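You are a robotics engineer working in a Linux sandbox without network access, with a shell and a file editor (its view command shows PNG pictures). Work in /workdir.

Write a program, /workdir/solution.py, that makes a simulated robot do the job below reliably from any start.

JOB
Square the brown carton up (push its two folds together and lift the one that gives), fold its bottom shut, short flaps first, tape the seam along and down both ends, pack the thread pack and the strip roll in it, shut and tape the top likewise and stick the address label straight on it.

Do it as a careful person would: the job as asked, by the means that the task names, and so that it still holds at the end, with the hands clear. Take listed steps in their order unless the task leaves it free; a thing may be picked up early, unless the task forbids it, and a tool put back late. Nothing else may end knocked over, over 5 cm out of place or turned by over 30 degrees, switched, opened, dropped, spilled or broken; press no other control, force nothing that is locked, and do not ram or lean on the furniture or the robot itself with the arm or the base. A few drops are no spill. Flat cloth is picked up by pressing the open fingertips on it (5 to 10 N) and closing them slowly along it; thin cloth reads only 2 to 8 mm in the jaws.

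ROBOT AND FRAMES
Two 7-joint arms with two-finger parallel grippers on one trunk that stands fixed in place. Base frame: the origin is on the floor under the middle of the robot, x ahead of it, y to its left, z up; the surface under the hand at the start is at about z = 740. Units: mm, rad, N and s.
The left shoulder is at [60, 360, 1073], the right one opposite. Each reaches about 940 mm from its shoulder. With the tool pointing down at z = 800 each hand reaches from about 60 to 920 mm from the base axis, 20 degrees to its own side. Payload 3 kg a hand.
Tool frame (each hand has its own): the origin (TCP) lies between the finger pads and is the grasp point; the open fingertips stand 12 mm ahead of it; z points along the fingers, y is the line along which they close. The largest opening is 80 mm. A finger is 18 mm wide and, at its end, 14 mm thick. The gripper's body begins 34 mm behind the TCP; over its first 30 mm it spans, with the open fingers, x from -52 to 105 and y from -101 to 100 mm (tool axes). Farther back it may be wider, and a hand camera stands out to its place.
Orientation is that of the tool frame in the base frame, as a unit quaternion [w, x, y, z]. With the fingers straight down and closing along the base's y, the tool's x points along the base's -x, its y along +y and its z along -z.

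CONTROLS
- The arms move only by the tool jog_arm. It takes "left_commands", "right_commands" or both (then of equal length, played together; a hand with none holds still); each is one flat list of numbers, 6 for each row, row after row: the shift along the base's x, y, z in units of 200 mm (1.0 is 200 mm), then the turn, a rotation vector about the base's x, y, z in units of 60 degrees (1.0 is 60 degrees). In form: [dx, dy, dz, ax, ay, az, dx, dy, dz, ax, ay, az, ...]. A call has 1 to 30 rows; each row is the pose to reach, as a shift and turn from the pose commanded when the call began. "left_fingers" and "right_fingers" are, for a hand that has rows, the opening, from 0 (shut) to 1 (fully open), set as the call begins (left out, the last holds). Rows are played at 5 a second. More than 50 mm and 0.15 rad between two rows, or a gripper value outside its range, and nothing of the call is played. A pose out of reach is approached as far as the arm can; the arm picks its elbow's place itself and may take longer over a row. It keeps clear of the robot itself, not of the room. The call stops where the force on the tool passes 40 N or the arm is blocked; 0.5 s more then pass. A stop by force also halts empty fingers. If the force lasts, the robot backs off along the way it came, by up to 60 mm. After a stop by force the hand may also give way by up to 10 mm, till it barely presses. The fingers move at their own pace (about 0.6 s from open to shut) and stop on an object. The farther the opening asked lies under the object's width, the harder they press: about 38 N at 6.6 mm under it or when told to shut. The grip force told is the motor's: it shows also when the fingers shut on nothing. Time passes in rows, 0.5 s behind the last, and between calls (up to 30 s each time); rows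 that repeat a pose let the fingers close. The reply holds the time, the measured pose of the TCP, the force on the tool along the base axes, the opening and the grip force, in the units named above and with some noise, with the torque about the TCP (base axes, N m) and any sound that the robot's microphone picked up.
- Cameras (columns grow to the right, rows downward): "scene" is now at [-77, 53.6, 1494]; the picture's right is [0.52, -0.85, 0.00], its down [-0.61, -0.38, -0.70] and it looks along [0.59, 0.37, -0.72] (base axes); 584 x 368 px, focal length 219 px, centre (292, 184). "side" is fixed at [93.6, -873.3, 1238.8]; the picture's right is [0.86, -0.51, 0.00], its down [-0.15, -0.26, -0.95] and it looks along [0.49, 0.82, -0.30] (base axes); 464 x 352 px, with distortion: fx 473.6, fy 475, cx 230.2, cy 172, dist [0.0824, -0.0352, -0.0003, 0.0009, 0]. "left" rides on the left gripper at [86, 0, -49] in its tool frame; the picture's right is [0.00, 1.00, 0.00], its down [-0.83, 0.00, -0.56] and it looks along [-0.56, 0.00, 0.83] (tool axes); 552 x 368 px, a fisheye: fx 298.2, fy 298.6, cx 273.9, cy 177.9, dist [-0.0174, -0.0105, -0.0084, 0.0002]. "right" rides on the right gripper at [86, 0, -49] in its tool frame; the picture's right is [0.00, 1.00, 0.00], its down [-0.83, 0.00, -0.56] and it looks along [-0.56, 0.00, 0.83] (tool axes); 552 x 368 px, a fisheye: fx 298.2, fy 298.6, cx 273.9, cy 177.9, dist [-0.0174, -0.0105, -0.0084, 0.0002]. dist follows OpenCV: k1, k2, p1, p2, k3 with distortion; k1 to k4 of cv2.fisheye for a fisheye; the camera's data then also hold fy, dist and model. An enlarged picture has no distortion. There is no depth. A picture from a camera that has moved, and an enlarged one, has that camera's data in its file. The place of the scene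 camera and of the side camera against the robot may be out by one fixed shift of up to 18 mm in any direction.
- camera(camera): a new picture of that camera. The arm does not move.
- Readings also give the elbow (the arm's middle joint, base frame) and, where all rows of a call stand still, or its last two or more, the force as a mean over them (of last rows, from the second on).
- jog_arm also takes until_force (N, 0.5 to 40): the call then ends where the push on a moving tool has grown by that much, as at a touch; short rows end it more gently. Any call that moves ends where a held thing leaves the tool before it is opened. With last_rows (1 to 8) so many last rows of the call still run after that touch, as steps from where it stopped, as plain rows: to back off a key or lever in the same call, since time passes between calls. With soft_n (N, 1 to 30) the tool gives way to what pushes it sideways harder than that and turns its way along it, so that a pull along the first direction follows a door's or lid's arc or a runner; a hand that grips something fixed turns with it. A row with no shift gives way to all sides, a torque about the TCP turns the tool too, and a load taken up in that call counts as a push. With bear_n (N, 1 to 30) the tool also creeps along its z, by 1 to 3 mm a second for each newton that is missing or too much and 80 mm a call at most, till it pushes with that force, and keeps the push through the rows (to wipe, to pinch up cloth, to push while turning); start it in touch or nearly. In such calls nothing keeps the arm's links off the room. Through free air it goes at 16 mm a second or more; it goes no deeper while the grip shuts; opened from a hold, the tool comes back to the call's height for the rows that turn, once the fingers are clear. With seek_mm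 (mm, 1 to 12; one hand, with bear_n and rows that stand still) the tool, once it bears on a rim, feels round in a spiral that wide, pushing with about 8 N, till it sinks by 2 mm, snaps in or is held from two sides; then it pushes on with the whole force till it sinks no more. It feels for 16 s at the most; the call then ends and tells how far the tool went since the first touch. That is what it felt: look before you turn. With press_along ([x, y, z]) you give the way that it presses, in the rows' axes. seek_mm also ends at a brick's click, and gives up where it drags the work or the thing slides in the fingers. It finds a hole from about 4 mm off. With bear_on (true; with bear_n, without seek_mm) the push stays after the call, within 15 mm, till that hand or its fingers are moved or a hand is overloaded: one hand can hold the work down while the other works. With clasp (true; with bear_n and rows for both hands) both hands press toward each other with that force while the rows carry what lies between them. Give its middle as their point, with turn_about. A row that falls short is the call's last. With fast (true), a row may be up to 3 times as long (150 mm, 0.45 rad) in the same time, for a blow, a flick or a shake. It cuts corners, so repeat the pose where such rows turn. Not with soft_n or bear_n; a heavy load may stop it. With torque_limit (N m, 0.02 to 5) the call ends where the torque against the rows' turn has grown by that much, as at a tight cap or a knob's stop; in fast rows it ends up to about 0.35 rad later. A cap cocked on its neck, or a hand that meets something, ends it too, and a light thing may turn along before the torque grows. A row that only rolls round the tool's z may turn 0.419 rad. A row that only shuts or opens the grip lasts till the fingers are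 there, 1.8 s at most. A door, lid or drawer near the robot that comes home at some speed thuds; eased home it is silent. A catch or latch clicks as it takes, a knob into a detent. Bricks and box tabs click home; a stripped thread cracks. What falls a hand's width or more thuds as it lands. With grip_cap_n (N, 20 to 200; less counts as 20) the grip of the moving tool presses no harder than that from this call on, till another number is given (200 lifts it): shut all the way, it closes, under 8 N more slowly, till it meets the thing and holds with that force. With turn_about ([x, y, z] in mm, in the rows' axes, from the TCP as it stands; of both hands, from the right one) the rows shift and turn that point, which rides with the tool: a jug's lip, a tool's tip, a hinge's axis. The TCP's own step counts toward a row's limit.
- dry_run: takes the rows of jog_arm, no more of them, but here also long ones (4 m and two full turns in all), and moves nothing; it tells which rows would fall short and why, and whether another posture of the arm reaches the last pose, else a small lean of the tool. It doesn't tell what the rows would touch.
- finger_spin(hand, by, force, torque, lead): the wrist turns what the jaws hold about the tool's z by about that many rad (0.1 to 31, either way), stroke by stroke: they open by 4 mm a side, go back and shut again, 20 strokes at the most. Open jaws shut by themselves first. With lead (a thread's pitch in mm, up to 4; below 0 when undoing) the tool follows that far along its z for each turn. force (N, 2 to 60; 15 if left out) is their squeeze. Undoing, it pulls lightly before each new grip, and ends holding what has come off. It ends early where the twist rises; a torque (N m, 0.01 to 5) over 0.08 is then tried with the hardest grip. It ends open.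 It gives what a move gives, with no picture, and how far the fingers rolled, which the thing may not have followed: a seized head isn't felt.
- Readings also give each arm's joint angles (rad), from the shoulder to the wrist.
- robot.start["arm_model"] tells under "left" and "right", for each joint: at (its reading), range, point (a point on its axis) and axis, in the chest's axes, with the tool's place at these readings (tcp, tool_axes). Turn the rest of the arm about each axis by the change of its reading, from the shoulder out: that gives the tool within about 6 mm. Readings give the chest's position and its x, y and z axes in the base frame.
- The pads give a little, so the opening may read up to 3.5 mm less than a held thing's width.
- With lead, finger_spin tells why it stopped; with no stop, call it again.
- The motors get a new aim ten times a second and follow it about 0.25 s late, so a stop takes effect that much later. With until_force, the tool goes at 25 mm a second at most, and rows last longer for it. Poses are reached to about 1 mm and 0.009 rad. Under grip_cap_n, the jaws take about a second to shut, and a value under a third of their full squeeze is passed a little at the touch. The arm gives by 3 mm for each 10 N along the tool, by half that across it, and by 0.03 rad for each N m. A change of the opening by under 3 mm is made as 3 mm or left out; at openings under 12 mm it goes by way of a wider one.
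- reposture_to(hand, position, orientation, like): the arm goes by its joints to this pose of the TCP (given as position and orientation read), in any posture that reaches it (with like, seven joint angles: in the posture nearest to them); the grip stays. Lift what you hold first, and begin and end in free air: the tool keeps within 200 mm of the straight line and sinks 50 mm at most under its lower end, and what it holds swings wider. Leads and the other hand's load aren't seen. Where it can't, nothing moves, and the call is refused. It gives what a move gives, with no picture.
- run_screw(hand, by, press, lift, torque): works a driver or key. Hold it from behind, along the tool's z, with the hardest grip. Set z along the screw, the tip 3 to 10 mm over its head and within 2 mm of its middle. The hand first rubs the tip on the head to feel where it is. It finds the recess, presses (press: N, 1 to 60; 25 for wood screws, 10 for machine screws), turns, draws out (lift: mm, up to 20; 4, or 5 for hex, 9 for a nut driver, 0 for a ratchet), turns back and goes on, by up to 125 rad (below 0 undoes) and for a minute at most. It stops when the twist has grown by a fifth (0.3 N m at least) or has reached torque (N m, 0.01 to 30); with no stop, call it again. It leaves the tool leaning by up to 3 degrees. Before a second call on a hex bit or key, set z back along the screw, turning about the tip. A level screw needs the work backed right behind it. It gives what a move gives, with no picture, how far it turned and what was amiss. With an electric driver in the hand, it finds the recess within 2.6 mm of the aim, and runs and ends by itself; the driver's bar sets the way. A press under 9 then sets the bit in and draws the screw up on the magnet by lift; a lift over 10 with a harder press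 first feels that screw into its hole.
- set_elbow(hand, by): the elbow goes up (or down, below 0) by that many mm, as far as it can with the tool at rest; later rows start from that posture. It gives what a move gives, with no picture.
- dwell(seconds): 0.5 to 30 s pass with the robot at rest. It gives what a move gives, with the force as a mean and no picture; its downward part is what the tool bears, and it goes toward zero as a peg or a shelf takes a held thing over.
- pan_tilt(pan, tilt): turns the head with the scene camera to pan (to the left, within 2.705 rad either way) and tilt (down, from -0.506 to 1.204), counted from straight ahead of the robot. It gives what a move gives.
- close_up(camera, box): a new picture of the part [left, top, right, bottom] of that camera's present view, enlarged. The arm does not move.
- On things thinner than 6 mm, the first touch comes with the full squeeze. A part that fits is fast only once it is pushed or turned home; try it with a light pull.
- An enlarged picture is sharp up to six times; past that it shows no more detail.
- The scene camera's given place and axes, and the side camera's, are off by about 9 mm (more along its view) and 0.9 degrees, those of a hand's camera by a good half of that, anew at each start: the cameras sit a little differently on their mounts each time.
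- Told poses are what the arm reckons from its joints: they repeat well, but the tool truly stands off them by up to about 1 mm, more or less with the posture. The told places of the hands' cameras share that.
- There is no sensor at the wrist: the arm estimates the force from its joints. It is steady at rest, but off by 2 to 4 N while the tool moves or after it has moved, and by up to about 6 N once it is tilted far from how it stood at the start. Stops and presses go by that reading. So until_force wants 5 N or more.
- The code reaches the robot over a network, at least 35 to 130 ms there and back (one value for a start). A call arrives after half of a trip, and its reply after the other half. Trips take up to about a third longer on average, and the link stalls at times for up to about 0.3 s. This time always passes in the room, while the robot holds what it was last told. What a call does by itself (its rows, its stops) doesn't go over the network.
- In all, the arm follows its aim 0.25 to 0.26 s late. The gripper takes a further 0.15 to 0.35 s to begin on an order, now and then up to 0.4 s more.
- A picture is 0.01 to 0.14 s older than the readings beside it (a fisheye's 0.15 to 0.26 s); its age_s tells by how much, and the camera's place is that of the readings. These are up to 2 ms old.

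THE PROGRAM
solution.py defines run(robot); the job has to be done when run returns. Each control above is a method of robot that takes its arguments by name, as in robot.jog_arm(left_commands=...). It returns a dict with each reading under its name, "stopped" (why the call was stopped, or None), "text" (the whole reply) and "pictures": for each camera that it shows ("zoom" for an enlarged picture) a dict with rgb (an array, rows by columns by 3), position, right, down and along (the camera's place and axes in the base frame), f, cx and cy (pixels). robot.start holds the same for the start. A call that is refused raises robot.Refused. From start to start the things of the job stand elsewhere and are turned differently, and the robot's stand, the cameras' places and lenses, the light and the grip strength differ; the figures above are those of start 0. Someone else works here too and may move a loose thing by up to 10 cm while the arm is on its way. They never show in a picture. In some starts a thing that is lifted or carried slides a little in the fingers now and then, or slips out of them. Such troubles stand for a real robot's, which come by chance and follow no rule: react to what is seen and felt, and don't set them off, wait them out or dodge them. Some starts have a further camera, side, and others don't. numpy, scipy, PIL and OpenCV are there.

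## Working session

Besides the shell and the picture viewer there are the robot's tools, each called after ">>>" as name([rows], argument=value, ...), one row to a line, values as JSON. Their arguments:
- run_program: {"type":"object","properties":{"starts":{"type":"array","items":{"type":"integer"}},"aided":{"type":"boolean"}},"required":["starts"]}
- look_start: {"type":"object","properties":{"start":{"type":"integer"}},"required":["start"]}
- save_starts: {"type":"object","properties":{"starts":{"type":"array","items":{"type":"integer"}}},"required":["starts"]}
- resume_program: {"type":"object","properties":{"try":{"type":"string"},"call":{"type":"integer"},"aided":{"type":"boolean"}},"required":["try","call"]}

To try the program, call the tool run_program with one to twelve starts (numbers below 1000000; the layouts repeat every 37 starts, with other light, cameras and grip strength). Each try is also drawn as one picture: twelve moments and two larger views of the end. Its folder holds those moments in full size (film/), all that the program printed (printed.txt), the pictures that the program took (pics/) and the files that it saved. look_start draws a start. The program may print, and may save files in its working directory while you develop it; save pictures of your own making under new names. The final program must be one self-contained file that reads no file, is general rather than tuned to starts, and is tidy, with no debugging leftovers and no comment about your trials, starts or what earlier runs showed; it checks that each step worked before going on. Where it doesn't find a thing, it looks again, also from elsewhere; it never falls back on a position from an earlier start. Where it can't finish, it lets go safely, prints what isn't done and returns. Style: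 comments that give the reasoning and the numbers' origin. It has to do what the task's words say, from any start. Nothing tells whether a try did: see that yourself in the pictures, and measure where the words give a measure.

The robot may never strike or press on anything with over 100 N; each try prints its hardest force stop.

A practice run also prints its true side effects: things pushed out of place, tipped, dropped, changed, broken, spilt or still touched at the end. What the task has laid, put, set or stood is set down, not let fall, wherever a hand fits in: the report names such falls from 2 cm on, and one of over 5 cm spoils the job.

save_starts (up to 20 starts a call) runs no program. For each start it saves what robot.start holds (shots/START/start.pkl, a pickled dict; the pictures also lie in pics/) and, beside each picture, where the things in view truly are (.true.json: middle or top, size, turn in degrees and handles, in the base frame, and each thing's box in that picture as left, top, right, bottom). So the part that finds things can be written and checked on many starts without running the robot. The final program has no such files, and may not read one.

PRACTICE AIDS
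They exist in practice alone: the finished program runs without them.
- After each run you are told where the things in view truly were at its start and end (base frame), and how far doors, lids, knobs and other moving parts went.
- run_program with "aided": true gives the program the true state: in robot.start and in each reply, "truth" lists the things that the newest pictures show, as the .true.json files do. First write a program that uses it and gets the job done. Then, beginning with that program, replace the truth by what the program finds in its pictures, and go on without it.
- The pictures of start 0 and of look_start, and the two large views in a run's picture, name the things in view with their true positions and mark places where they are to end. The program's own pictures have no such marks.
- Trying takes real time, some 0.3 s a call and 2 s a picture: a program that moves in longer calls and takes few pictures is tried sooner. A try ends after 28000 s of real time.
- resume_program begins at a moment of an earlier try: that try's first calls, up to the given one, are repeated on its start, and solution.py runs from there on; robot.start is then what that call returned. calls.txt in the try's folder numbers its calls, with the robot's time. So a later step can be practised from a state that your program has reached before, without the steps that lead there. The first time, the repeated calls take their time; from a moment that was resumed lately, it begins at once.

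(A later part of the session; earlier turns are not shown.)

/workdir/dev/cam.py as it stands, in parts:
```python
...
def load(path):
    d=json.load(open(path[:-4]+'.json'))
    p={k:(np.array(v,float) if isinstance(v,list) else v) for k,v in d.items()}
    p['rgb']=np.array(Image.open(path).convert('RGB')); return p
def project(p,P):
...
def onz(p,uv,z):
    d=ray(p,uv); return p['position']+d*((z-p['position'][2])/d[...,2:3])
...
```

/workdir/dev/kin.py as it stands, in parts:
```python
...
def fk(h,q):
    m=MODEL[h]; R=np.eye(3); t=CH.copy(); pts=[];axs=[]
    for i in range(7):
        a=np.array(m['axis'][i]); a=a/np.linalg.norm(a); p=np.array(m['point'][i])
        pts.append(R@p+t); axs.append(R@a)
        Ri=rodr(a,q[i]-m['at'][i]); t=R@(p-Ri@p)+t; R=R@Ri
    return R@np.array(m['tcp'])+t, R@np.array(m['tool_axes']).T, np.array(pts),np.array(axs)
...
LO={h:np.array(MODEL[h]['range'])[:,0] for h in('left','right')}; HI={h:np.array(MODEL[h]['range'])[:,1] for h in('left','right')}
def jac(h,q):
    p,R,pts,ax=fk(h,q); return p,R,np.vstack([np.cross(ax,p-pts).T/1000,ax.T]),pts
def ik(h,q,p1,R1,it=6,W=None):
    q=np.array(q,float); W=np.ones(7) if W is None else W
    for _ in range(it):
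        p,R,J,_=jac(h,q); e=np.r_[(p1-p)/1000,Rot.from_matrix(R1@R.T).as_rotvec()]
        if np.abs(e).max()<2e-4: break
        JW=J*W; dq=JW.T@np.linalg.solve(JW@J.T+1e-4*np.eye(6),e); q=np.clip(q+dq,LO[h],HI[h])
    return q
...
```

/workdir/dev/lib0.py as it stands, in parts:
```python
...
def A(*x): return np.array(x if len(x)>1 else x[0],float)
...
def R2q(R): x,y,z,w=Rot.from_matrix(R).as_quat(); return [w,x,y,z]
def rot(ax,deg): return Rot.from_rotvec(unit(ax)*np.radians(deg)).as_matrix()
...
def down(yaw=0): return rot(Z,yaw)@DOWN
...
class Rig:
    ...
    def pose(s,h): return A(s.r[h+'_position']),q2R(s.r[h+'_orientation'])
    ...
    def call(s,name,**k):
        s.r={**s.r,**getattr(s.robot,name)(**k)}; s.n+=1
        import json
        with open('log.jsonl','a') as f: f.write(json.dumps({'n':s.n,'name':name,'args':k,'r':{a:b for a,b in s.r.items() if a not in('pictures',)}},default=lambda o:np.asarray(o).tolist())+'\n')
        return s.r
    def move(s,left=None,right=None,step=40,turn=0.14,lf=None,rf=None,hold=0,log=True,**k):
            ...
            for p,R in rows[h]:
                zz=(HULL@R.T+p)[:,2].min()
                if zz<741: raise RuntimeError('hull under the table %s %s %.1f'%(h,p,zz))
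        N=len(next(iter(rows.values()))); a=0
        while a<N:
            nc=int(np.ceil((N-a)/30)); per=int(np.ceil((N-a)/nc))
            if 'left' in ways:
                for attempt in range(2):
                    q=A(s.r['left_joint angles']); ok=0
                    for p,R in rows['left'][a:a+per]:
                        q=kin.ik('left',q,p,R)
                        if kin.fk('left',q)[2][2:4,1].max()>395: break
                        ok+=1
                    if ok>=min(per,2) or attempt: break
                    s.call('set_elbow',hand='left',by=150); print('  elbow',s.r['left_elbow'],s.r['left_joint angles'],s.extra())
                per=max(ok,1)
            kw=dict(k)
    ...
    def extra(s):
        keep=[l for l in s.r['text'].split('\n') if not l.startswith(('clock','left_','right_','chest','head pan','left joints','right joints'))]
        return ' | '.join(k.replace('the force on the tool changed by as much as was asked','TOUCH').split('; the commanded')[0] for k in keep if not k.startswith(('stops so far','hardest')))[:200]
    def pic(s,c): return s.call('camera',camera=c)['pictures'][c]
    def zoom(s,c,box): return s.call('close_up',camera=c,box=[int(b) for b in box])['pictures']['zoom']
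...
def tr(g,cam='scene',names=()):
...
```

>>> resume_program(try="011_start5", call=16, aided=true)

```text
start 5: the program ran to its end; ended at 37 s after 14 calls; force stops 1, the hardest at 40 N; side effects: none; picture: runs/012_start5/film.png
truly, at the start (base frame, mm): brown carton middle [635.0, 34.0, 742.0], turned -87.0 degrees; thread pack middle [660.0, 242.0, 765.0], turned -135.0 degrees; brown carton inside top [595.0, 32.0, 813.0], turned -87.0 degrees; strip roll middle [649.0, 352.0, 765.0], turned -31.0 degrees; address label middle [835.0, 250.0, 815.0], turned -98.0 degrees; brown carton back wall middle [643.0, -106.0, 751.0], turned to 178.0 degrees (shut 90.0, open 0.0); brown carton right wall middle [644.0, -136.0, 744.0], turned to 2.0 degrees (shut 90.0, open 0.0); brown carton back bottom flap middle [562.0, -111.0, 751.0], turned to 0.0 degrees (shut 90.0, open 0.0); brown carton back top flap middle [724.0, -101.0, 751.0], turned to 0.0 degrees (shut 90.0, open 0.0); brown carton right bottom flap middle [567.0, -140.0, 744.0], turned to -0.0 degrees (shut 90.0, open 0.0); brown carton right top flap middle [722.0, -132.0, 744.0], turned to -0.0 degrees (shut 90.0, open 0.0); brown carton front bottom flap middle [554.0, 29.0, 742.0], turned to 0.0 degrees (shut 90.0, open 0.0); brown carton front top flap middle [716.0, 38.0, 742.0], turned to 0.0 degrees (shut 90.0, open 0.0); brown carton left wall middle [633.0, 64.0, 748.0], turned to 2.0 degrees (shut 90.0, open 0.0); brown carton left bottom flap middle [556.0, 59.0, 748.0], turned to 0.0 degrees (shut 90.0, open 0.0); brown carton left top flap middle [710.0, 68.0, 748.0], turned to 0.0 degrees (shut 90.0, open 0.0)
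truly, at the end (base frame, mm): brown carton middle [499.0, 36.0, 742.0], turned -91.0 degrees; thread pack middle [660.0, 242.0, 765.0], turned -135.0 degrees; brown carton inside top [459.0, 37.0, 813.0], turned -91.0 degrees; strip roll middle [649.0, 352.0, 765.0], turned -31.0 degrees; address label middle [835.0, 250.0, 815.0], turned -98.0 degrees; brown carton left wall middle [499.0, 68.0, 760.0], turned to 11.9 degrees (shut 90.0, open 0.0); brown carton left bottom flap middle [422.0, 69.0, 760.0], turned to 0.3 degrees (shut 90.0, open 0.0); brown carton right wall middle [497.0, -133.0, 756.0], turned to 11.9 degrees (shut 90.0, open 0.0); brown carton left top flap middle [577.0, 68.0, 760.0], turned to 0.1 degrees (shut 90.0, open 0.0); brown carton back wall middle [497.0, -101.0, 774.0], turned to 168.1 degrees (shut 90.0, open 0.0); brown carton right top flap middle [575.0, -133.0, 756.0], turned to -0.0 degrees (shut 90.0, open 0.0); brown carton front bottom flap middle [418.0, 37.0, 742.0], turned to 0.0 degrees (shut 90.0, open 0.0); brown carton right bottom flap middle [420.0, -132.0, 756.0], turned to -0.0 degrees (shut 90.0, open 0.0); brown carton front top flap middle [580.0, 36.0, 742.0], turned to 0.1 degrees (shut 90.0, open 0.0); brown carton back top flap middle [579.0, -101.0, 774.0], turned to 0.0 degrees (shut 90.0, open 0.0); brown carton back bottom flap middle [416.0, -100.0, 774.0], turned to 0.2 degrees (shut 90.0, open 0.0)
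truly, parts that move: brown carton back wall turns from 90 (shut) to 0 (open) degrees: 178 at the start, 137 to 178 on the way, 168.1 at the end; brown carton right wall turns from 90 (shut) to 0 (open) degrees: 2 at the start, 2 to 43 on the way, 11.9 at the end; brown carton back bottom flap turns from 90 (shut) to 0 (open) degrees: 0 at the start, 0 to 0.2 on the way, 0.2 at the end; brown carton back top flap turns from 90 (shut) to 0 (open) degrees: 0 at the start, 0 to 0 on the way, 0 at the end; brown carton right bottom flap turns from 90 (shut) to 0 (open) degrees: -0 at the start, -0 to -0 on the way, -0 at the end; brown carton right top flap turns from 90 (shut) to 0 (open) degrees: -0 at the start, -0 to -0 on the way, -0 at the end; brown carton front bottom flap turns from 90 (shut) to 0 (open) degrees: 0 at the start, 0 to 0 on the way, 0 at the end; brown carton front top flap turns from 90 (shut) to 0 (open) degrees: 0 at the start, 0 to 0.1 on the way, 0.1 at the end
#1 23.4 l [499.3 148.7 752.8] err [1.3 6.7 0.3] F [ 2.2 18.2  3.1] op 80.0 ey 298.0 
#1 23.4 r [ 497.8 -204.8  781.6] err [-0.2 -5.9  0.2] F [  0.5 -16.7   3.5] op 80.0 ey -330.1 
   TRUTH C [500.0, 40.0, 742.0] yaw -90.0 tilt 0 | bbf:0 btf:0 bw:165 fbf:0 ftf:0 lbf:0 ltf:0 lw:14 rbf:0 rtf:0 rw:14
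#3 25.4 l [498.9 148.6 752.8] err [0.9 3.6 0.3] F [ 2.4 10.5  2. ] op 79.8 ey 298.0 
#3 25.4 r [ 498.6 -199.3  800.6] err [ 0.6 -2.7  0.7] F [  1.6 -10.1   2.1] op 80.0 ey -331.2 
   TRUTH C [500.0, 40.0, 742.0] yaw -90.0 tilt 0 | bbf:0 btf:0 bw:157 fbf:0 ftf:0 lbf:0 ltf:0 lw:22 rbf:0 rtf:0 rw:22
#5 27.3 l [498.3 148.3 752.7] err [0.3 2.7 0.2] F [2.7 7.6 1.8] op 80.0 ey 298.0 
#5 27.3 r [ 498.3 -189.   822.3] err [ 0.3 -2.2  0.6] F [-0.9 -7.2  3.7] op 80.0 ey -330.0 
   TRUTH C [499.0, 39.0, 742.0] yaw -90.0 tilt 0 | bbf:0 btf:0 bw:147 fbf:0 ftf:0 lbf:0 ltf:0 lw:32 rbf:0 rtf:0 rw:32
#7 29.3 l [498.2 148.2 752.7] err [0.2 2.  0.2] F [1.1 5.9 1.6] op 80.0 ey 299.0 
#7 29.3 r [ 498.2 -174.9  842.4] err [ 0.2 -1.5  1.2] F [-1.3 -7.2  3.8] op 80.0 ey -327.8 
   TRUTH C [499.0, 39.0, 742.0] yaw -90.0 tilt 0 | bbf:0 btf:0 bw:137 fbf:0 ftf:0 lbf:0 ltf:0 lw:43 rbf:0 rtf:0 rw:43
#10 31.3 r [ 498.  -203.5  841.8] err [ 0.  -0.1  0.6] F [ 0.3 -0.6  0. ] op 80.0 ey -334.9 
   TRUTH C [499.0, 36.0, 742.0] yaw -91.0 tilt 0 | bbf:0 btf:0 bw:168 fbf:0 ftf:0 lbf:0 ltf:0 lw:11 rbf:0 rtf:0 rw:11
   TRUTH C [499.0, 36.0, 742.0] yaw -91.0 tilt 0 | bbf:0 btf:0 bw:168 fbf:0 ftf:0 lbf:0 ltf:0 lw:11 rbf:0 rtf:0 rw:11
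```

```bash
cd /workdir; cat > solution.py <<'E'
import sys,time; sys.path.insert(0,'/workdir/dev')
from lib0 import *
def run(robot):
    g=Rig(robot); c2=A(498,-30,0); zt=752.5
    RL=down(-90); RR=down(90)
    g.cmd['left']=(c2+168.5*Y+Z*zt,RL); g.cmd['right']=(c2-168.5*Y+Z*(zt+15),RR)
    y0=c2[1]+170   # left fold hinge
    def W(s,h): return A(c2[0],y0-s,743.5+h)
    def L(a,pre):
        t=np.radians(np.interp(a,[15,45],[0,25])); r=np.radians(a)
        zz=A(np.sin(t),-np.cos(t)); mx=A(np.cos(t),np.sin(t))
        h=-2.5+12*np.cos(t)+9*np.sin(t)
        tip=A(0,h)+9*mx+12*zz
        s=-tip[0]-3.5*np.sin(r)+ (0 if tip[1]>0 else -np.tan(t)*tip[1])
        n=A(-np.sin(r),np.cos(r))
        for pt in (A(0,h)+52*mx-34*zz,A(0,h)+52*mx-80*zz):
            s=min(s,(n@pt-3.5)/np.sin(r))
        return W(s+pre,h),rot(X,-np.degrees(t))@down(-90)
    def P(a,pre):
        r=np.radians(a); k=140-np.interp(a,[60,90],[0,12])
        tipc=A(200+k*np.cos(r)+3.5*np.sin(r),k*np.sin(r)-3.5*np.cos(r))
        return W(tipc[0]+9-pre,tipc[1]+np.interp(a,[60,90],[4,12])),RR
    pre=lambda a:np.interp(a,[8,14,22,45,90],[9,6.5,3.5,2,1.3])
    a0=8
    for a1 in (22,45,70,90,110):
        aa=np.linspace(a0,a1,9)[1:]
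        g.move(right=[P(a,pre(a)) for a in aa],left=[L(a,pre(a)) for a in aa],hold=2); a0=a1
        tr(g)
        if a1>60: g.pic('side')
    g.move(right=[P(a,-3) for a in (100,90,80,70,60)],left=[L(110,0)])
    tr(g); g.call('dwell',seconds=5); tr(g); g.pic('side')
E
```

```text
(no output)
```

>>> resume_program(try="011_start5", call=16, aided=true)

```text
start 5: the program ran to its end; ended at 51 s after 26 calls; force stops 0; side effects: none; picture: runs/013_start5/film.png
truly, at the start (base frame, mm): brown carton middle [635.0, 34.0, 742.0], turned -87.0 degrees; thread pack middle [660.0, 242.0, 765.0], turned -135.0 degrees; brown carton inside top [595.0, 32.0, 813.0], turned -87.0 degrees; strip roll middle [649.0, 352.0, 765.0], turned -31.0 degrees; address label middle [835.0, 250.0, 815.0], turned -98.0 degrees; brown carton back wall middle [643.0, -106.0, 751.0], turned to 178.0 degrees (shut 90.0, open 0.0); brown carton right wall middle [644.0, -136.0, 744.0], turned to 2.0 degrees (shut 90.0, open 0.0); brown carton back bottom flap middle [562.0, -111.0, 751.0], turned to 0.0 degrees (shut 90.0, open 0.0); brown carton back top flap middle [724.0, -101.0, 751.0], turned to 0.0 degrees (shut 90.0, open 0.0); brown carton right bottom flap middle [567.0, -140.0, 744.0], turned to -0.0 degrees (shut 90.0, open 0.0); brown carton right top flap middle [722.0, -132.0, 744.0], turned to -0.0 degrees (shut 90.0, open 0.0); brown carton front bottom flap middle [554.0, 29.0, 742.0], turned to 0.0 degrees (shut 90.0, open 0.0); brown carton front top flap middle [716.0, 38.0, 742.0], turned to 0.0 degrees (shut 90.0, open 0.0); brown carton left wall middle [633.0, 64.0, 748.0], turned to 2.0 degrees (shut 90.0, open 0.0); brown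 carton left bottom flap middle [556.0, 59.0, 748.0], turned to 0.0 degrees (shut 90.0, open 0.0); brown carton left top flap middle [710.0, 68.0, 748.0], turned to 0.0 degrees (shut 90.0, open 0.0)
truly, at the end (base frame, mm): brown carton middle [497.0, 81.0, 742.0], turned -91.0 degrees; thread pack middle [660.0, 242.0, 765.0], turned -135.0 degrees; brown carton inside top [458.0, 81.0, 813.0], turned -91.0 degrees; address label middle [835.0, 250.0, 815.0], turned -98.0 degrees; brown carton left wall middle [498.0, 137.0, 799.0], turned to 50.1 degrees (shut 90.0, open 0.0); brown carton right wall middle [495.0, -66.0, 796.0], turned to 50.1 degrees (shut 90.0, open 0.0); brown carton left bottom flap middle [421.0, 138.0, 798.0], turned to 0.5 degrees (shut 90.0, open 0.0); brown carton left top flap middle [576.0, 136.0, 799.0], turned to 0.1 degrees (shut 90.0, open 0.0); brown carton right top flap middle [573.0, -67.0, 796.0], turned to 0.1 degrees (shut 90.0, open 0.0); brown carton right bottom flap middle [418.0, -65.0, 796.0], turned to 0.0 degrees (shut 90.0, open 0.0); brown carton back wall middle [496.0, -9.0, 853.0], turned to 129.9 degrees (shut 90.0, open 0.0); brown carton front bottom flap middle [416.0, 82.0, 742.0], turned to 1.2 degrees (shut 90.0, open 0.0); brown carton front top flap middle [579.0, 79.0, 742.0], turned to 0.1 degrees (shut 90.0, open 0.0); brown carton back top flap middle [577.0, -10.0, 853.0], turned to 0.0 degrees (shut 90.0, open 0.0); brown carton back bottom flap middle [415.0, -8.0, 853.0], turned to 0.2 degrees (shut 90.0, open 0.0); red tape gun middle [636.0, -409.0, 769.0], turned 35.0 degrees
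truly, parts that move: brown carton back wall turns from 90 (shut) to 0 (open) degrees: 178 at the start, 71.3 to 178 on the way, 129.9 at the end; brown carton right wall turns from 90 (shut) to 0 (open) degrees: 2 at the start, 2 to 108.7 on the way, 50.1 at the end; brown carton back bottom flap turns from 90 (shut) to 0 (open) degrees: 0 at the start, 0 to 0.2 on the way, 0.2 at the end; brown carton back top flap turns from 90 (shut) to 0 (open) degrees: 0 at the start, 0 to 0 on the way, 0 at the end; brown carton right bottom flap turns from 90 (shut) to 0 (open) degrees: -0 at the start, -0 to -0 on the way, 0 at the end; brown carton right top flap turns from 90 (shut) to 0 (open) degrees: -0 at the start, -0 to 0.1 on the way, 0.1 at the end; brown carton front bottom flap turns from 90 (shut) to 0 (open) degrees: 0 at the start, 0 to 1.4 on the way, 1.2 at the end; brown carton front top flap turns from 90 (shut) to 0 (open) degrees: 0 at the start, 0 to 0.1 on the way, 0.1 at the end
#1 24.2 l [499.  151.  753.4] err [ 1.   3.1 -0.5] F [-0.9  8.1  1.2] op 80.0 ey 323.0 
#1 24.2 r [ 498.2 -199.3  796.7] err [ 0.2 -2.7  0. ] F [ 0.6 -7.4  0. ] op 80.0 ey -331.3 
   TRUTH C [500.0, 41.0, 743.0] yaw -90.0 tilt 0 | bbf:0 btf:0 bw:158 fbf:0 ftf:0 lbf:0 ltf:0 lw:21 rbf:0 rtf:0 rw:21
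  elbow [290.1, 340.9, 1304.2] [-0.063, 0.546, 0.421, 2.447, 0.026, 0.12, -1.297] left hand out of reach, approached as far as the arm can: row 1
  elbow [287.1, 330.2, 1305.8] [-0.012, 0.536, 0.414, 2.438, 0.353, 0.122, -1.573] left hand out of reach, approached as far as the arm can: row 1
  elbow [289.1, 337.0, 1303.9] [-0.07, 0.55, 0.485, 2.419, 0.679, 0.134, -1.897] left hand out of reach, approached as far as the arm can: row 1
  elbow [286.0, 325.0, 1306.0] [0.0, 0.536, 0.431, 2.389, 0.941, 0.187, -2.124] left hand out of reach, approached as far as the arm can: row 1
#11 34.3 l [498.9 155.4 755.4] err [ 0.9  1.7 -0.3] F [-0.4  2.7 -2.1] op 80.0 ey 336.9 
#11 34.3 r [ 497.6 -169.5  843.9] err [-0.4 -1.  -0.1] F [-0.1 -4.   1.2] op 80.0 ey -326.0 
   TRUTH C [500.0, 43.0, 745.0] yaw -90.0 tilt 2 | bbf:0 btf:0 bw:135 fbf:1 ftf:0 lbf:0 ltf:0 lw:45 rbf:0 rtf:0 rw:45
#13 37.1 l [498.5 156.2 755.1] err [ 0.5  1.3 -0.6] F [-0.8  1.4 -1.9] op 80.0 ey 336.9 
#13 37.1 r [ 498.3 -117.9  877.5] err [ 0.3 -0.7  0.7] F [-2.3 -4.2  2.8] op 80.0 ey -315.0 
   TRUTH C [500.0, 42.0, 745.0] yaw -90.0 tilt 2 | bbf:0 btf:0 bw:108 fbf:1 ftf:0 lbf:0 ltf:0 lw:71 rbf:0 rtf:0 rw:71
#16 39.9 l [498.6 176.  755.9] err [0.6 1.  0.2] F [-0.6  2.5  1.5] op 80.0 ey 345.0 
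#16 39.9 r [498.5 -72.4 883.8] err [ 0.5 -1.2  0.3] F [ 1.6 -3.6  1.5] op 80.0 ey -302.8 
   TRUTH C [499.0, 51.0, 742.0] yaw -91.0 tilt 0 | bbf:0 btf:0 bw:94 fbf:1 ftf:0 lbf:0 ltf:0 lw:85 rbf:0 rtf:0 rw:85
#19 42.8 l [498.1 199.7 755. ] err [ 0.1  0.9 -0.7] F [0.7 1.3 0.8] op 80.0 ey 355.1 
#19 42.8 r [499.  -27.8 877.4] err [ 1.  -0.6  0.4] F [ 0.2 -4.3  2.1] op 80.0 ey -288.0 
   TRUTH C [498.0, 46.0, 744.0] yaw -91.0 tilt 1 | bbf:0 btf:0 bw:71 fbf:1 ftf:0 lbf:0 ltf:0 lw:108 rbf:0 rtf:0 rw:108
#22 44.7 l [498.1 200.7 755.2] err [ 0.1  0.6 -0.5] F [-0.3 -2.   1.7] op 80.0 ey 354.2 
#22 44.7 r [ 497.8 -145.4  867.5] err [-0.2 -0.4  0.5] F [-0.8 -1.1  2.5] op 80.0 ey -322.0 
   TRUTH C [497.0, 81.0, 742.0] yaw -91.0 tilt 0 | bbf:0 btf:0 bw:129 fbf:1 ftf:0 lbf:0 ltf:0 lw:50 rbf:0 rtf:0 rw:50
   TRUTH C [497.0, 81.0, 742.0] yaw -91.0 tilt 0 | bbf:0 btf:0 bw:129 fbf:1 ftf:0 lbf:0 ltf:0 lw:50 rbf:0 rtf:0 rw:50
```

```bash
cd /workdir; cat > solution.py <<'E'
import sys,time; sys.path.insert(0,'/workdir/dev')
from lib0 import *
def run(robot):
    g=Rig(robot); RR=down(90)
    g.call('dwell',seconds=30)
    p=g.cmd['right'][0]
    g.move(right=[(p+A(0,-45,8),None),(p+A(0,-90,2),None),(p+A(0,-130,-10),None)],step=12)
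    T=tr(g)
    # one hand on top
    c=A(T['brown carton']['centre']); th=T['brown carton right wall']['now']; y0=c[1]+100
    def W(s,h): return A(c[0],y0-s,743.5+h)
    def P(a,pre,s=150): r=np.radians(a); return W(s+140*np.cos(r),140*np.sin(r)+3.5+12-pre),RR
    g.move(right=(g.cmd['right'][0]+Z*60,None),left=(W(-16,12),None),step=10,log=False)
    g.move(right=P(th,-20),log=False); g.move(right=P(th,2),step=5)
    g.move(right=[P(a,2.5) for a in np.linspace(th,72,5)],step=8); tr(g)
    g.move(left=(g.cmd['left'][0]+A(0,60,30),None),log=False); g.move(left=((480,330,1000),None),log=False)
    a0=72
    for a1 in(130,150,165):
        g.move(right=[P(a,2.5) for a in np.arange(a0,a1+1,5)],step=12,hold=2); tr(g)
        g.move(right=[P(a,0) for a in np.arange(a1,69,-5)],step=12,hold=2,log=False); tr(g); a0=70
E
```

```text
(no output)
```

>>> resume_program(try="013_start5", call=35, aided=true)

```text
start 5: the program ran to its end; ended at 134 s after 26 calls; force stops 0; side effects: none; picture: runs/014_start5/film.png
truly, at the start (base frame, mm): brown carton middle [635.0, 34.0, 742.0], turned -87.0 degrees; thread pack middle [660.0, 242.0, 765.0], turned -135.0 degrees; brown carton inside top [595.0, 32.0, 813.0], turned -87.0 degrees; strip roll middle [649.0, 352.0, 765.0], turned -31.0 degrees; address label middle [835.0, 250.0, 815.0], turned -98.0 degrees; brown carton back wall middle [643.0, -106.0, 751.0], turned to 178.0 degrees (shut 90.0, open 0.0); brown carton right wall middle [644.0, -136.0, 744.0], turned to 2.0 degrees (shut 90.0, open 0.0); brown carton back bottom flap middle [562.0, -111.0, 751.0], turned to 0.0 degrees (shut 90.0, open 0.0); brown carton back top flap middle [724.0, -101.0, 751.0], turned to 0.0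 degrees (shut 90.0, open 0.0); brown carton right bottom flap middle [567.0, -140.0, 744.0], turned to -0.0 degrees (shut 90.0, open 0.0); brown carton right top flap middle [722.0, -132.0, 744.0], turned to -0.0 degrees (shut 90.0, open 0.0); brown carton front bottom flap middle [554.0, 29.0, 742.0], turned to 0.0 degrees (shut 90.0, open 0.0); brown carton front top flap middle [716.0, 38.0, 742.0], turned to 0.0 degrees (shut 90.0, open 0.0); brown carton left wall middle [633.0, 64.0, 748.0], turned to 2.0 degrees (shut 90.0, open 0.0); brown carton left bottom flap middle [556.0, 59.0, 748.0], turned to 0.0 degrees (shut 90.0, open 0.0); brown carton left top flap middle [710.0, 68.0, 748.0], turned to 0.0 degrees (shut 90.0, open 0.0)
truly, at the end (base frame, mm): brown carton middle [479.0, 225.0, 742.0], turned -75.0 degrees; thread pack middle [660.0, 242.0, 765.0], turned -135.0 degrees; brown carton inside top [441.0, 215.0, 813.0], turned -75.0 degrees; strip roll middle [649.0, 352.0, 765.0], turned -31.0 degrees; address label middle [835.0, 250.0, 815.0], turned -98.0 degrees; brown carton right bottom flap middle [446.0, 47.0, 773.0], turned to 0.0 degrees (shut 90.0, open 0.0); brown carton back bottom flap middle [432.0, 82.0, 807.0], turned to 0.2 degrees (shut 90.0, open 0.0); brown carton right wall middle [521.0, 66.0, 773.0], turned to 26.0 degrees (shut 90.0, open 0.0); brown carton back wall middle [511.0, 103.0, 807.0], turned to 154.0 degrees (shut 90.0, open 0.0); brown carton right top flap middle [596.0, 86.0, 773.0], turned to 0.1 degrees (shut 90.0, open 0.0); brown carton back top flap middle [590.0, 124.0, 807.0], turned to 0.0 degrees (shut 90.0, open 0.0); brown carton left wall middle [469.0, 261.0, 776.0], turned to 26.0 degrees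 (shut 90.0, open 0.0); brown carton left top flap middle [544.0, 281.0, 776.0], turned to 0.1 degrees (shut 90.0, open 0.0); brown carton left bottom flap middle [394.0, 242.0, 776.0], turned to 0.4 degrees (shut 90.0, open 0.0); brown carton front top flap middle [558.0, 246.0, 742.0], turned to 0.1 degrees (shut 90.0, open 0.0); brown carton front bottom flap middle [400.0, 204.0, 742.0], turned to 0.6 degrees (shut 90.0, open 0.0)
truly, parts that move: brown carton back wall turns from 90 (shut) to 0 (open) degrees: 178 at the start, 71.2 to 178 on the way, 154 at the end; brown carton right wall turns from 90 (shut) to 0 (open) degrees: 2 at the start, 2 to 108.8 on the way, 26 at the end; brown carton back bottom flap turns from 90 (shut) to 0 (open) degrees: 0 at the start, 0 to 0.2 on the way, 0.2 at the end; brown carton back top flap turns from 90 (shut) to 0 (open) degrees: 0 at the start, 0 to 0 on the way, 0 at the end; brown carton right bottom flap turns from 90 (shut) to 0 (open) degrees: -0 at the start, -0 to -0 on the way, 0 at the end; brown carton right top flap turns from 90 (shut) to 0 (open) degrees: -0 at the start, -0 to 0.1 on the way, 0.1 at the end; brown carton front bottom flap turns from 90 (shut) to 0 (open) degrees: 0 at the start, 0 to 1.4 on the way, 0.6 at the end; brown carton front top flap turns from 90 (shut) to 0 (open) degrees: 0 at the start, 0 to 0.1 on the way, 0.1 at the end
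#2 76.4 r [ 497.7 -157.   867.3] err [-0.9  0.8  0. ] F [-0.6 -0.1  2.5] op 80.0 ey -324.0 
   TRUTH C [497.0, 75.0, 742.0] yaw -90.0 tilt 0 | bbf:0 btf:0 bw:119 fbf:1 ftf:0 lbf:0 ltf:0 lw:60 rbf:0 rtf:0 rw:60
#6 81.2 r [496.7 -42.8 879.8] err [-0.3  0.5  0.6] F [-1.1 -2.5  5.6] op 80.0 ey -295.1 
#7 82.8 r [497.1 -17.9 889.7] err [0.1 0.4 0.1] F [-0.3 -0.1  0.5] op 80.0 ey -288.1 
   TRUTH C [497.0, 75.0, 742.0] yaw -90.0 tilt 0 | bbf:0 btf:0 bw:119 fbf:1 ftf:0 lbf:0 ltf:0 lw:60 rbf:0 rtf:0 rw:60
#11 91.5 r [496.5 109.8 868.4] err [-0.5  0.5  0.1] F [1.9 0.3 0.3] op 80.0 ey -230.0 
   TRUTH C [497.0, 111.0, 742.0] yaw -87.0 tilt 0 | bbf:0 btf:0 bw:128 fbf:1 ftf:0 lbf:0 ltf:0 lw:51 rbf:0 rtf:0 rw:51
   TRUTH C [496.0, 118.0, 742.0] yaw -87.0 tilt 0 | bbf:0 btf:0 bw:130 fbf:1 ftf:0 lbf:0 ltf:0 lw:49 rbf:0 rtf:0 rw:49
#16 106.0 r [496.8 147.  826.6] err [-0.2  0.8  0.1] F [1.3 0.4 1.3] op 80.0 ey -200.0 
   TRUTH C [491.0, 181.0, 742.0] yaw -82.0 tilt 0 | bbf:0 btf:0 bw:151 fbf:1 ftf:0 lbf:0 ltf:0 lw:28 rbf:0 rtf:0 rw:28
   TRUTH C [491.0, 181.0, 742.0] yaw -82.0 tilt 0 | bbf:0 btf:0 bw:141 fbf:1 ftf:0 lbf:0 ltf:0 lw:38 rbf:0 rtf:0 rw:38
#22 123.9 r [496.6 160.8 792.8] err [-0.4  0.6  0.1] F [1.1 0.  0.8] op 80.0 ey -184.9 
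   TRUTH C [479.0, 225.0, 742.0] yaw -75.0 tilt 0 | bbf:0 btf:0 bw:166 fbf:0 ftf:0 lbf:0 ltf:0 lw:13 rbf:0 rtf:0 rw:13
   TRUTH C [479.0, 225.0, 742.0] yaw -75.0 tilt 0 | bbf:0 btf:0 bw:154 fbf:0 ftf:0 lbf:0 ltf:0 lw:26 rbf:0 rtf:0 rw:26
```

```bash
cd /workdir; python3 - <<'E'
import sys; sys.path.insert(0,'/workdir/dev')
from cam import *
np.set_printoptions(precision=1,suppress=True)
p=load('/workdir/runs/004_start10/pics/003_zoom.png')
c=np.array([633,-314,0]); t=np.radians(-8); M=np.array([[np.cos(t),np.sin(t),0],[-np.sin(t),np.cos(t),0],[0,0,1]])
for n,uv,z in(('hub',(267,340),798),('rollL',(176,340),793),('rollR',(360,340),793),('roller',(141,499),794),('rollerL',(121,499),794),('rollerR',(161,499),794),('blade0',(173,470),794),('blade1',(187,488),794),('h near',(268,14),788),('h far',(240,233),788),('hL',(236,130),780),('hR',(272,135),780),('plate',(304,221),742),('plate2',(218,228),742)):
    print(n,M@(onz(p,uv,z)-c))
print('handle truth',M@(np.array([538,-317,769])-c))
# top views
q=load('/workdir/runs/004_start10/pics/007_zoom.png')
for n,uv,z in(('blade0',(1184-1104,358),794),('blade1',(1221-1104,399),794),('blade1 low',(1271-1104,349),744),('roller top edge',(1159-1104,422),794),('roller far',(1115-1104,474),794)):
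    print(n,M@(onz(q,uv,z)-c))
E
```

```text
hub [ 40.2   2.2 798. ]
rollL [ 49.  -52.6 793. ]
rollR [ 33.4  58.5 793. ]
roller [150.1 -61.  794. ]
rollerL [151.8 -73.2 794. ]
rollerR [148.4 -48.8 794. ]
blade0 [129.2 -43.8 794. ]
blade1 [139.3 -33.8 794. ]
h near [-153.   -24.5  788. ]
h far [-21.  -23.2 788. ]
hL [-84.5 -35.1 780. ]
hR [-84.7 -12.4 780. ]
plate [-37.4  17.6 742. ]
plate2 [-23.7 -43.1 742. ]
handle truth [-93.7 -16.2 769. ]
blade0 [126.4 -45.5 794. ]
blade1 [135.8 -34.9 794. ]
blade1 low [134.  -33.7 744. ]
roller top edge [144.5 -50.7 794. ]
roller far [160.7 -61.5 794. ]
```

```bash
cd /workdir; cat >> dev/kin.py <<'E'
def solve_all(h,p,R,n=40,seed=0):
    rng=np.random.default_rng(seed); out=[]
    for _ in range(n):
        q=rng.uniform(LO[h],HI[h])*[.5,.6,.5,1,1,1,1]
        for it in range(60):
            p0,R0,J,_=jac(h,q); e=np.r_[(p-p0)/1000,Rot.from_matrix(R@R0.T).as_rotvec()]
            if np.abs(e).max()<3e-4: out.append(q); break
            dq=J.T@np.linalg.solve(J@J.T+1e-3*np.eye(6),e); dq*=min(1,.5/np.abs(dq).max()); q=np.clip(q+dq,LO[h],HI[h])
    return out
def margin(h,q): return np.minimum(q-LO[h],HI[h]-q).min()
def follow(h,q,poses):
    qs=[];err=0
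    for p,R in poses:
        q=ik(h,q,p,R,it=10); p0,R0,_,_=fk(h,q); err=max(err,np.linalg.norm(p-p0),100*np.linalg.norm(Rot.from_matrix(R@R0.T).as_rotvec())); qs.append(q)
    return np.array(qs),err
def dense(poses,step=30,turn=.12):
    out=[poses[0]]
    for p,R in poses[1:]:
        p0,R0=out[-1]; rv=Rot.from_matrix(R@R0.T).as_rotvec(); m=max(1,int(np.ceil(max(np.linalg.norm(p-p0)/step,np.linalg.norm(rv)/turn))))
        out+=[(p0+(p-p0)*j/m,Rot.from_rotvec(rv*j/m).as_matrix()@R0) for j in range(1,m+1)]
    return out
def best(h,poses,n=40,top=3,ymax=395):
    P=dense(poses); res=[]
    for q in solve_all(h,*P[0],n=n):
        qs,err=follow(h,q,P); pts=np.array([fk(h,x)[2] for x in qs])
        if err<2 and (h=='right' or pts[:,2:4,1].max()<ymax): res.append((min(margin(h,x) for x in qs),qs[0],qs[-1],pts[0,3],pts[-1,3],np.abs(np.diff(qs,axis=0)).max() if len(qs)>1 else 0))
    res.sort(key=lambda r:-r[0]); return res[:top]
E
cat > dev/t1.py <<'E'
import sys; sys.path.insert(0,'/workdir/dev')
from lib0 import *
np.set_printoptions(precision=2,suppress=True,linewidth=200)
def gunpose(roller,T,psi):
    a=-Z*np.cos(np.radians(psi))-T*np.sin(np.radians(psi)); c=np.cross(-Z,-T); b=np.cross(c,a)
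    return roller-184*a+37.5*b, np.column_stack([-a,b,-c])
for az in (180,160,135,90):
  for cx,cy in((490,0),):
    T=rot(Z,az)@X; C=A(cx,cy,0)
    for top in (837,904):
        W=[(C-112*T+Z*(top-45),-15),(C-112*T+Z*(top+12),-15),(C+Z*(top+12),10),(C+112*T+Z*(top+12),60),(C+112*T+Z*(top-50),60),(C+112*T+Z*(top-50),25)]
        print(az,cx,cy,top)
        for r in kin.best('right',[gunpose(p,T,s) for p,s in W],top=2): print('   %.2f'%r[0],r[1],r[2],r[3].round(),r[4].round(),'%.2f'%r[5])
E
python3 dev/t1.py
```

```text
180 490 0 837
   0.17 [-0.57  1.19  1.14  1.73  0.94  0.72  1.11] [-1.04  1.39  1.51  2.67  1.83  0.19 -0.66] [ 358. -463. 1160.] [ 288. -588. 1125.] 0.44
   0.12 [-0.52  1.09  1.05  1.71  1.07  0.8   1.06] [-1.03  0.93  1.51  2.71  1.85  0.6  -0.46] [ 356. -446. 1182.] [ 263. -536. 1259.] 0.19
180 490 0 904
   0.06 [-0.53  0.94  1.06  1.74  1.15  0.84  1.12] [-1.32  0.63  1.91  2.77  1.93  0.78 -0.18] [ 337. -439. 1228.] [ 175. -500. 1345.] 0.17
   0.04 [ 0.94  0.79 -0.85  1.76  2.16  1.75  1.19] [ 1.5  -0.36 -0.92  2.8   2.    1.04 -0.07] [ 266. -185. 1257.] [ 121. -430. 1386.] 0.16
160 490 0 837
160 490 0 904
135 490 0 837
135 490 0 904
90 490 0 837
   0.20 [-0.93 -0.34  1.61  2.82 -2.42  1.12  0.33] [-1.12 -0.88  2.08  1.98 -1.5   0.75 -0.93] [  60. -223. 1370.] [   7.  -86. 1242.] 0.31
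   0.18 [-0.3  -0.02  0.89  2.86 -2.52  1.32  0.11] [ 0.28  0.78  0.94  2.05 -2.33  1.73 -1.22] [ 122. -312. 1390.] [ 288. -224. 1263.] 0.17
90 490 0 904
   0.21 [-0.45 -0.49  1.07  2.83 -2.45  0.88  0.27] [-0.97 -0.91  1.86  2.02 -1.39  0.61 -1.06] [ -11. -245. 1371.] [ -23.  -97. 1249.] 0.15
   0.19 [-0.25 -0.38  0.85  2.84 -2.47  0.96  0.16] [-1.12 -0.67  2.08  2.01 -1.59  0.83 -1.04] [  11. -284. 1387.] [  24. -123. 1295.] 0.34
```

```bash
cd /workdir; cat >> dev/lib0.py <<'E'
from cam import project
def zat(g,cam,P,half,p=None):
    p=p or g.pic(cam); u,v=project(p,P); H,W=p['rgb'].shape[:2]
    u=np.clip(u,half,W-1-half); v=np.clip(v,half,H-1-half)
    return g.zoom(cam,[u-half,v-half,u+half,v+half])
def repost(g,h,pose,like=None):
    k=dict(hand=h,position=[float(x) for x in pose[0]],orientation=[float(x) for x in R2q(pose[1])])
    if like is not None: k['like']=[float(x) for x in like]
    g.call('reposture_to',**k); g.cmd[h]=pose
    print('#%d'%g.n,'repost',h,g.pose(h)[0],g.r[h+'_joint angles'],g.r[h+'_elbow'],g.extra())
E
cat > solution.py <<'E'
import sys,time; sys.path.insert(0,'/workdir/dev')
from lib0 import *
def gunpose(roller,T,psi):
    a=-Z*np.cos(np.radians(psi))-T*np.sin(np.radians(psi)); c=np.cross(-Z,-T); b=np.cross(c,a)
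    return roller-184*a+37.5*b, np.column_stack([-a,b,-c])
def run(robot):
    g=Rig(robot); G=['red tape gun']
    g.move(right=((520,-400,950),down(35)),left=((480,200,950),down()),log=False)
    T=tr(g,'right',G); t=T['red tape gun']; a=rot(Z,t['yaw'])@X
    H=A(t['handles'][0])+56*a; H[2]=770
    g.move(right=(H+Z*70,down(t['yaw'])),rf=50,log=False); g.pic('right')
    g.move(right=(H,None),step=15)
    g.move(right=(H,None),rf=0,hold=3); print(g.r['right_grip_force'])
    g.move(right=(H+Z*40,None),step=8,hold=3); print(g.r['right_torque']); tr(g,'side',G)
    g.move(right=(H+Z*200,None),step=20,hold=3); tr(g,'side',G)
    g.move(right=gunpose(A(600,-100,820),-X,0),step=25,turn=.1,hold=3); print(g.r['right_joint angles'],g.r['right_torque'])
    tr(g,'side',G); g.pic('right')
E
```

```text
(no output)
```

>>> resume_program(try="008_start5", call=6, aided=true)

```text
start 5: the program ran to its end; ended at 29 s after 13 calls; force stops 0; side effects: swap gun is still touched; picture: runs/015_start5/film.png
truly, at the start (base frame, mm): brown carton middle [635.0, 34.0, 742.0], turned -87.0 degrees; thread pack middle [660.0, 242.0, 765.0], turned -135.0 degrees; brown carton inside top [595.0, 32.0, 813.0], turned -87.0 degrees; strip roll middle [649.0, 352.0, 765.0], turned -31.0 degrees; address label middle [835.0, 250.0, 815.0], turned -98.0 degrees; brown carton back wall middle [643.0, -106.0, 751.0], turned to 178.0 degrees (shut 90.0, open 0.0); brown carton right wall middle [644.0, -136.0, 744.0], turned to 2.0 degrees (shut 90.0, open 0.0); brown carton back bottom flap middle [562.0, -111.0, 751.0], turned to 0.0 degrees (shut 90.0, open 0.0); brown carton back top flap middle [724.0, -101.0, 751.0], turned to 0.0 degrees (shut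 90.0, open 0.0); brown carton right bottom flap middle [567.0, -140.0, 744.0], turned to -0.0 degrees (shut 90.0, open 0.0); brown carton right top flap middle [722.0, -132.0, 744.0], turned to -0.0 degrees (shut 90.0, open 0.0); brown carton front bottom flap middle [554.0, 29.0, 742.0], turned to 0.0 degrees (shut 90.0, open 0.0); brown carton front top flap middle [716.0, 38.0, 742.0], turned to 0.0 degrees (shut 90.0, open 0.0); brown carton left wall middle [633.0, 64.0, 748.0], turned to 2.0 degrees (shut 90.0, open 0.0); brown carton left bottom flap middle [556.0, 59.0, 748.0], turned to 0.0 degrees (shut 90.0, open 0.0); brown carton left top flap middle [710.0, 68.0, 748.0], turned to 0.0 degrees (shut 90.0, open 0.0)
truly, at the end (base frame, mm): brown carton middle [498.0, 40.0, 742.0], turned -90.0 degrees; thread pack middle [660.0, 242.0, 765.0], turned -135.0 degrees; brown carton inside top [459.0, 40.0, 813.0], turned -90.0 degrees; strip roll middle [649.0, 352.0, 765.0], turned -31.0 degrees; address label middle [835.0, 250.0, 815.0], turned -98.0 degrees; red tape gun middle [656.0, -99.0, 967.0], turned 31.0 degrees; brown carton left wall middle [498.0, 70.0, 748.0], turned to 2.0 degrees (shut 90.0, open 0.0); brown carton left bottom flap middle [421.0, 70.0, 748.0], turned to 0.3 degrees (shut 90.0, open 0.0); brown carton left top flap middle [576.0, 70.0, 748.0], turned to 0.1 degrees (shut 90.0, open 0.0); brown carton back top flap middle [580.0, -100.0, 751.0], turned to 0.0 degrees (shut 90.0, open 0.0); brown carton right top flap middle [576.0, -130.0, 744.0], turned to -0.0 degrees (shut 90.0, open 0.0); brown carton front bottom flap middle [417.0, 40.0, 742.0], turned to 0.0 degrees (shut 90.0, open 0.0); brown carton front top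 flap middle [580.0, 40.0, 742.0], turned to 0.1 degrees (shut 90.0, open 0.0); brown carton back wall middle [499.0, -100.0, 751.0], turned to 178.0 degrees (shut 90.0, open 0.0); brown carton right wall middle [499.0, -130.0, 744.0], turned to 2.0 degrees (shut 90.0, open 0.0); brown carton back bottom flap middle [418.0, -100.0, 750.0], turned to 0.2 degrees (shut 90.0, open 0.0)
truly, parts that move: brown carton back wall turns from 90 (shut) to 0 (open) degrees: 178 at the start, 178 to 178 on the way, 178 at the end; brown carton right wall turns from 90 (shut) to 0 (open) degrees: 2 at the start, 2 to 2 on the way, 2 at the end; brown carton back bottom flap turns from 90 (shut) to 0 (open) degrees: 0 at the start, 0 to 0.2 on the way, 0.2 at the end; brown carton back top flap turns from 90 (shut) to 0 (open) degrees: 0 at the start, 0 to 0 on the way, 0 at the end; brown carton right bottom flap turns from 90 (shut) to 0 (open) degrees: -0 at the start, -0 to -0 on the way, 0 at the end; brown carton right top flap turns from 90 (shut) to 0 (open) degrees: -0 at the start, -0 to -0 on the way, -0 at the end; brown carton front bottom flap turns from 90 (shut) to 0 (open) degrees: 0 at the start, 0 to 0 on the way, 0 at the end; brown carton front top flap turns from 90 (shut) to 0 (open) degrees: 0 at the start, 0 to 0.1 on the way, 0.1 at the end
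   TRUTH C [498.0, 40.0, 742.0] yaw -90.0 tilt 0 | bw:178 fbf:0 ftf:0 lbf:0 ltf:0 lw:2 rbf:0 rtf:0 rw:2 | red tape gun {'centre': [636.0, -409.0, 769.0], 'size': [307.0, 125.0, 58.0], 'yaw': 35.0, 'tilt': 0, 'handles': [[569.0, -476.0, 769.0]]}
#5 15.6 r [ 616.1 -443.4  770. ] err [1.2 0.5 0. ] F [1.8 0.3 1.4] op 49.9 ey -404.2 
#6 17.7 r [ 615.3 -443.7  769.9] err [ 0.4  0.2 -0.1] F [0.4 0.5 2.6] op 22.1 ey -404.2 
36.8
#7 19.9 r [ 615.4 -444.   809.5] err [ 0.5 -0.1 -0.5] F [-0.7 -0.5 -1.9] op 22.1 ey -399.9 
[-0.16, 0.08, 0.15]
   TRUTH C [498.0, 40.0, 742.0] yaw -90.0 tilt 0 | fbf:0 ftf:0 lbf:0 ltf:0 lw:2 rtf:0 | red tape gun {'centre': [636.0, -409.0, 809.0], 'size': [307.0, 125.0, 58.0], 'yaw': 35.0, 'tilt': 0, 'handles': [[569.0, -477.0, 809.0]]}
#9 22.8 r [ 615.1 -444.2  969.4] err [ 0.2 -0.3 -0.6] F [ 1.  -0.9 -1.3] op 22.1 ey -384.0 
   TRUTH C [498.0, 40.0, 742.0] yaw -90.0 tilt 0 | bbf:0 bw:178 fbf:0 ftf:0 lbf:0 ltf:0 lw:2 | red tape gun {'centre': [635.0, -409.0, 969.0], 'size': [307.0, 125.0, 58.0], 'yaw': 35.0, 'tilt': 0, 'handles': [[569.0, -477.0, 968.0]]}
#11 29.2 r [ 637.9  -99.6 1003.5] err [ 0.4  0.4 -0.5] F [-1.8 -1.2 -1.9] op 22.1 ey -374.9 
[-0.185, 0.496, 0.323, 1.983, 1.559, 1.389, 0.674] [-0.06, 0.22, 0.02]
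   TRUTH C [498.0, 40.0, 742.0] yaw -90.0 tilt 0 | bbf:0 btf:0 bw:178 fbf:0 ftf:0 lbf:0 ltf:0 lw:2 rtf:0 rw:2 | red tape gun {'centre': [656.0, -99.0, 967.0], 'size': [307.0, 125.0, 58.0], 'yaw': 31.0, 'tilt': 90, 'handles': [[638.0, -99.0, 1061.0]]}
```

```bash
cd /workdir; cat >> dev/lib0.py <<'E'
def gunpose(roller,T,psi):
    a=-Z*np.cos(np.radians(psi))-T*np.sin(np.radians(psi)); c=np.cross(-Z,-T); b=np.cross(c,a)
    return roller-184*a+37.5*b, np.column_stack([-a,b,-c])
E
cat > solution.py <<'E'
import sys,time; sys.path.insert(0,'/workdir/dev')
from lib0 import *
def run(robot):
    g=Rig(robot); G=['red tape gun']; T=-X
    RL=rot(X,-20)@down(-90)
    g.move(left=((540,60,830),RL),log=False)
    g.move(left=((540,60,775),RL),step=15,log=False); g.move(left=((540,60,759.5),RL),step=4,hold=2)
    g.move(right=gunpose(A(590,-100,780),T,0),step=10,hold=2)
    zat(g,'left',[590,-100,770],50)
    g.move(right=gunpose(A(590,-100,755),T,0),step=3,until_force=8)
    z=g.cmd['right'][0][2]-184; print('roller z',z); z-=1
    g.move(right=gunpose(A(590,-100,z),T,0),hold=3)
    zat(g,'left',[590,-100,770],50)
    g.move(right=gunpose(A(550,-100,z),T,0),step=5,hold=3)
    g.move(right=gunpose(A(500,-100,z),T,0),step=5,hold=3)
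    zat(g,'left',[540,-100,770],100); p=g.pic('side'); zat(g,'side',[540,-100,770],50,p)
    g.move(right=gunpose(A(490,-100,z+20),T,0),step=4,hold=3)
    zat(g,'left',[520,-100,770],80); zat(g,'side',[540,-100,770],50,p)
E
```

```text
(no output)
```

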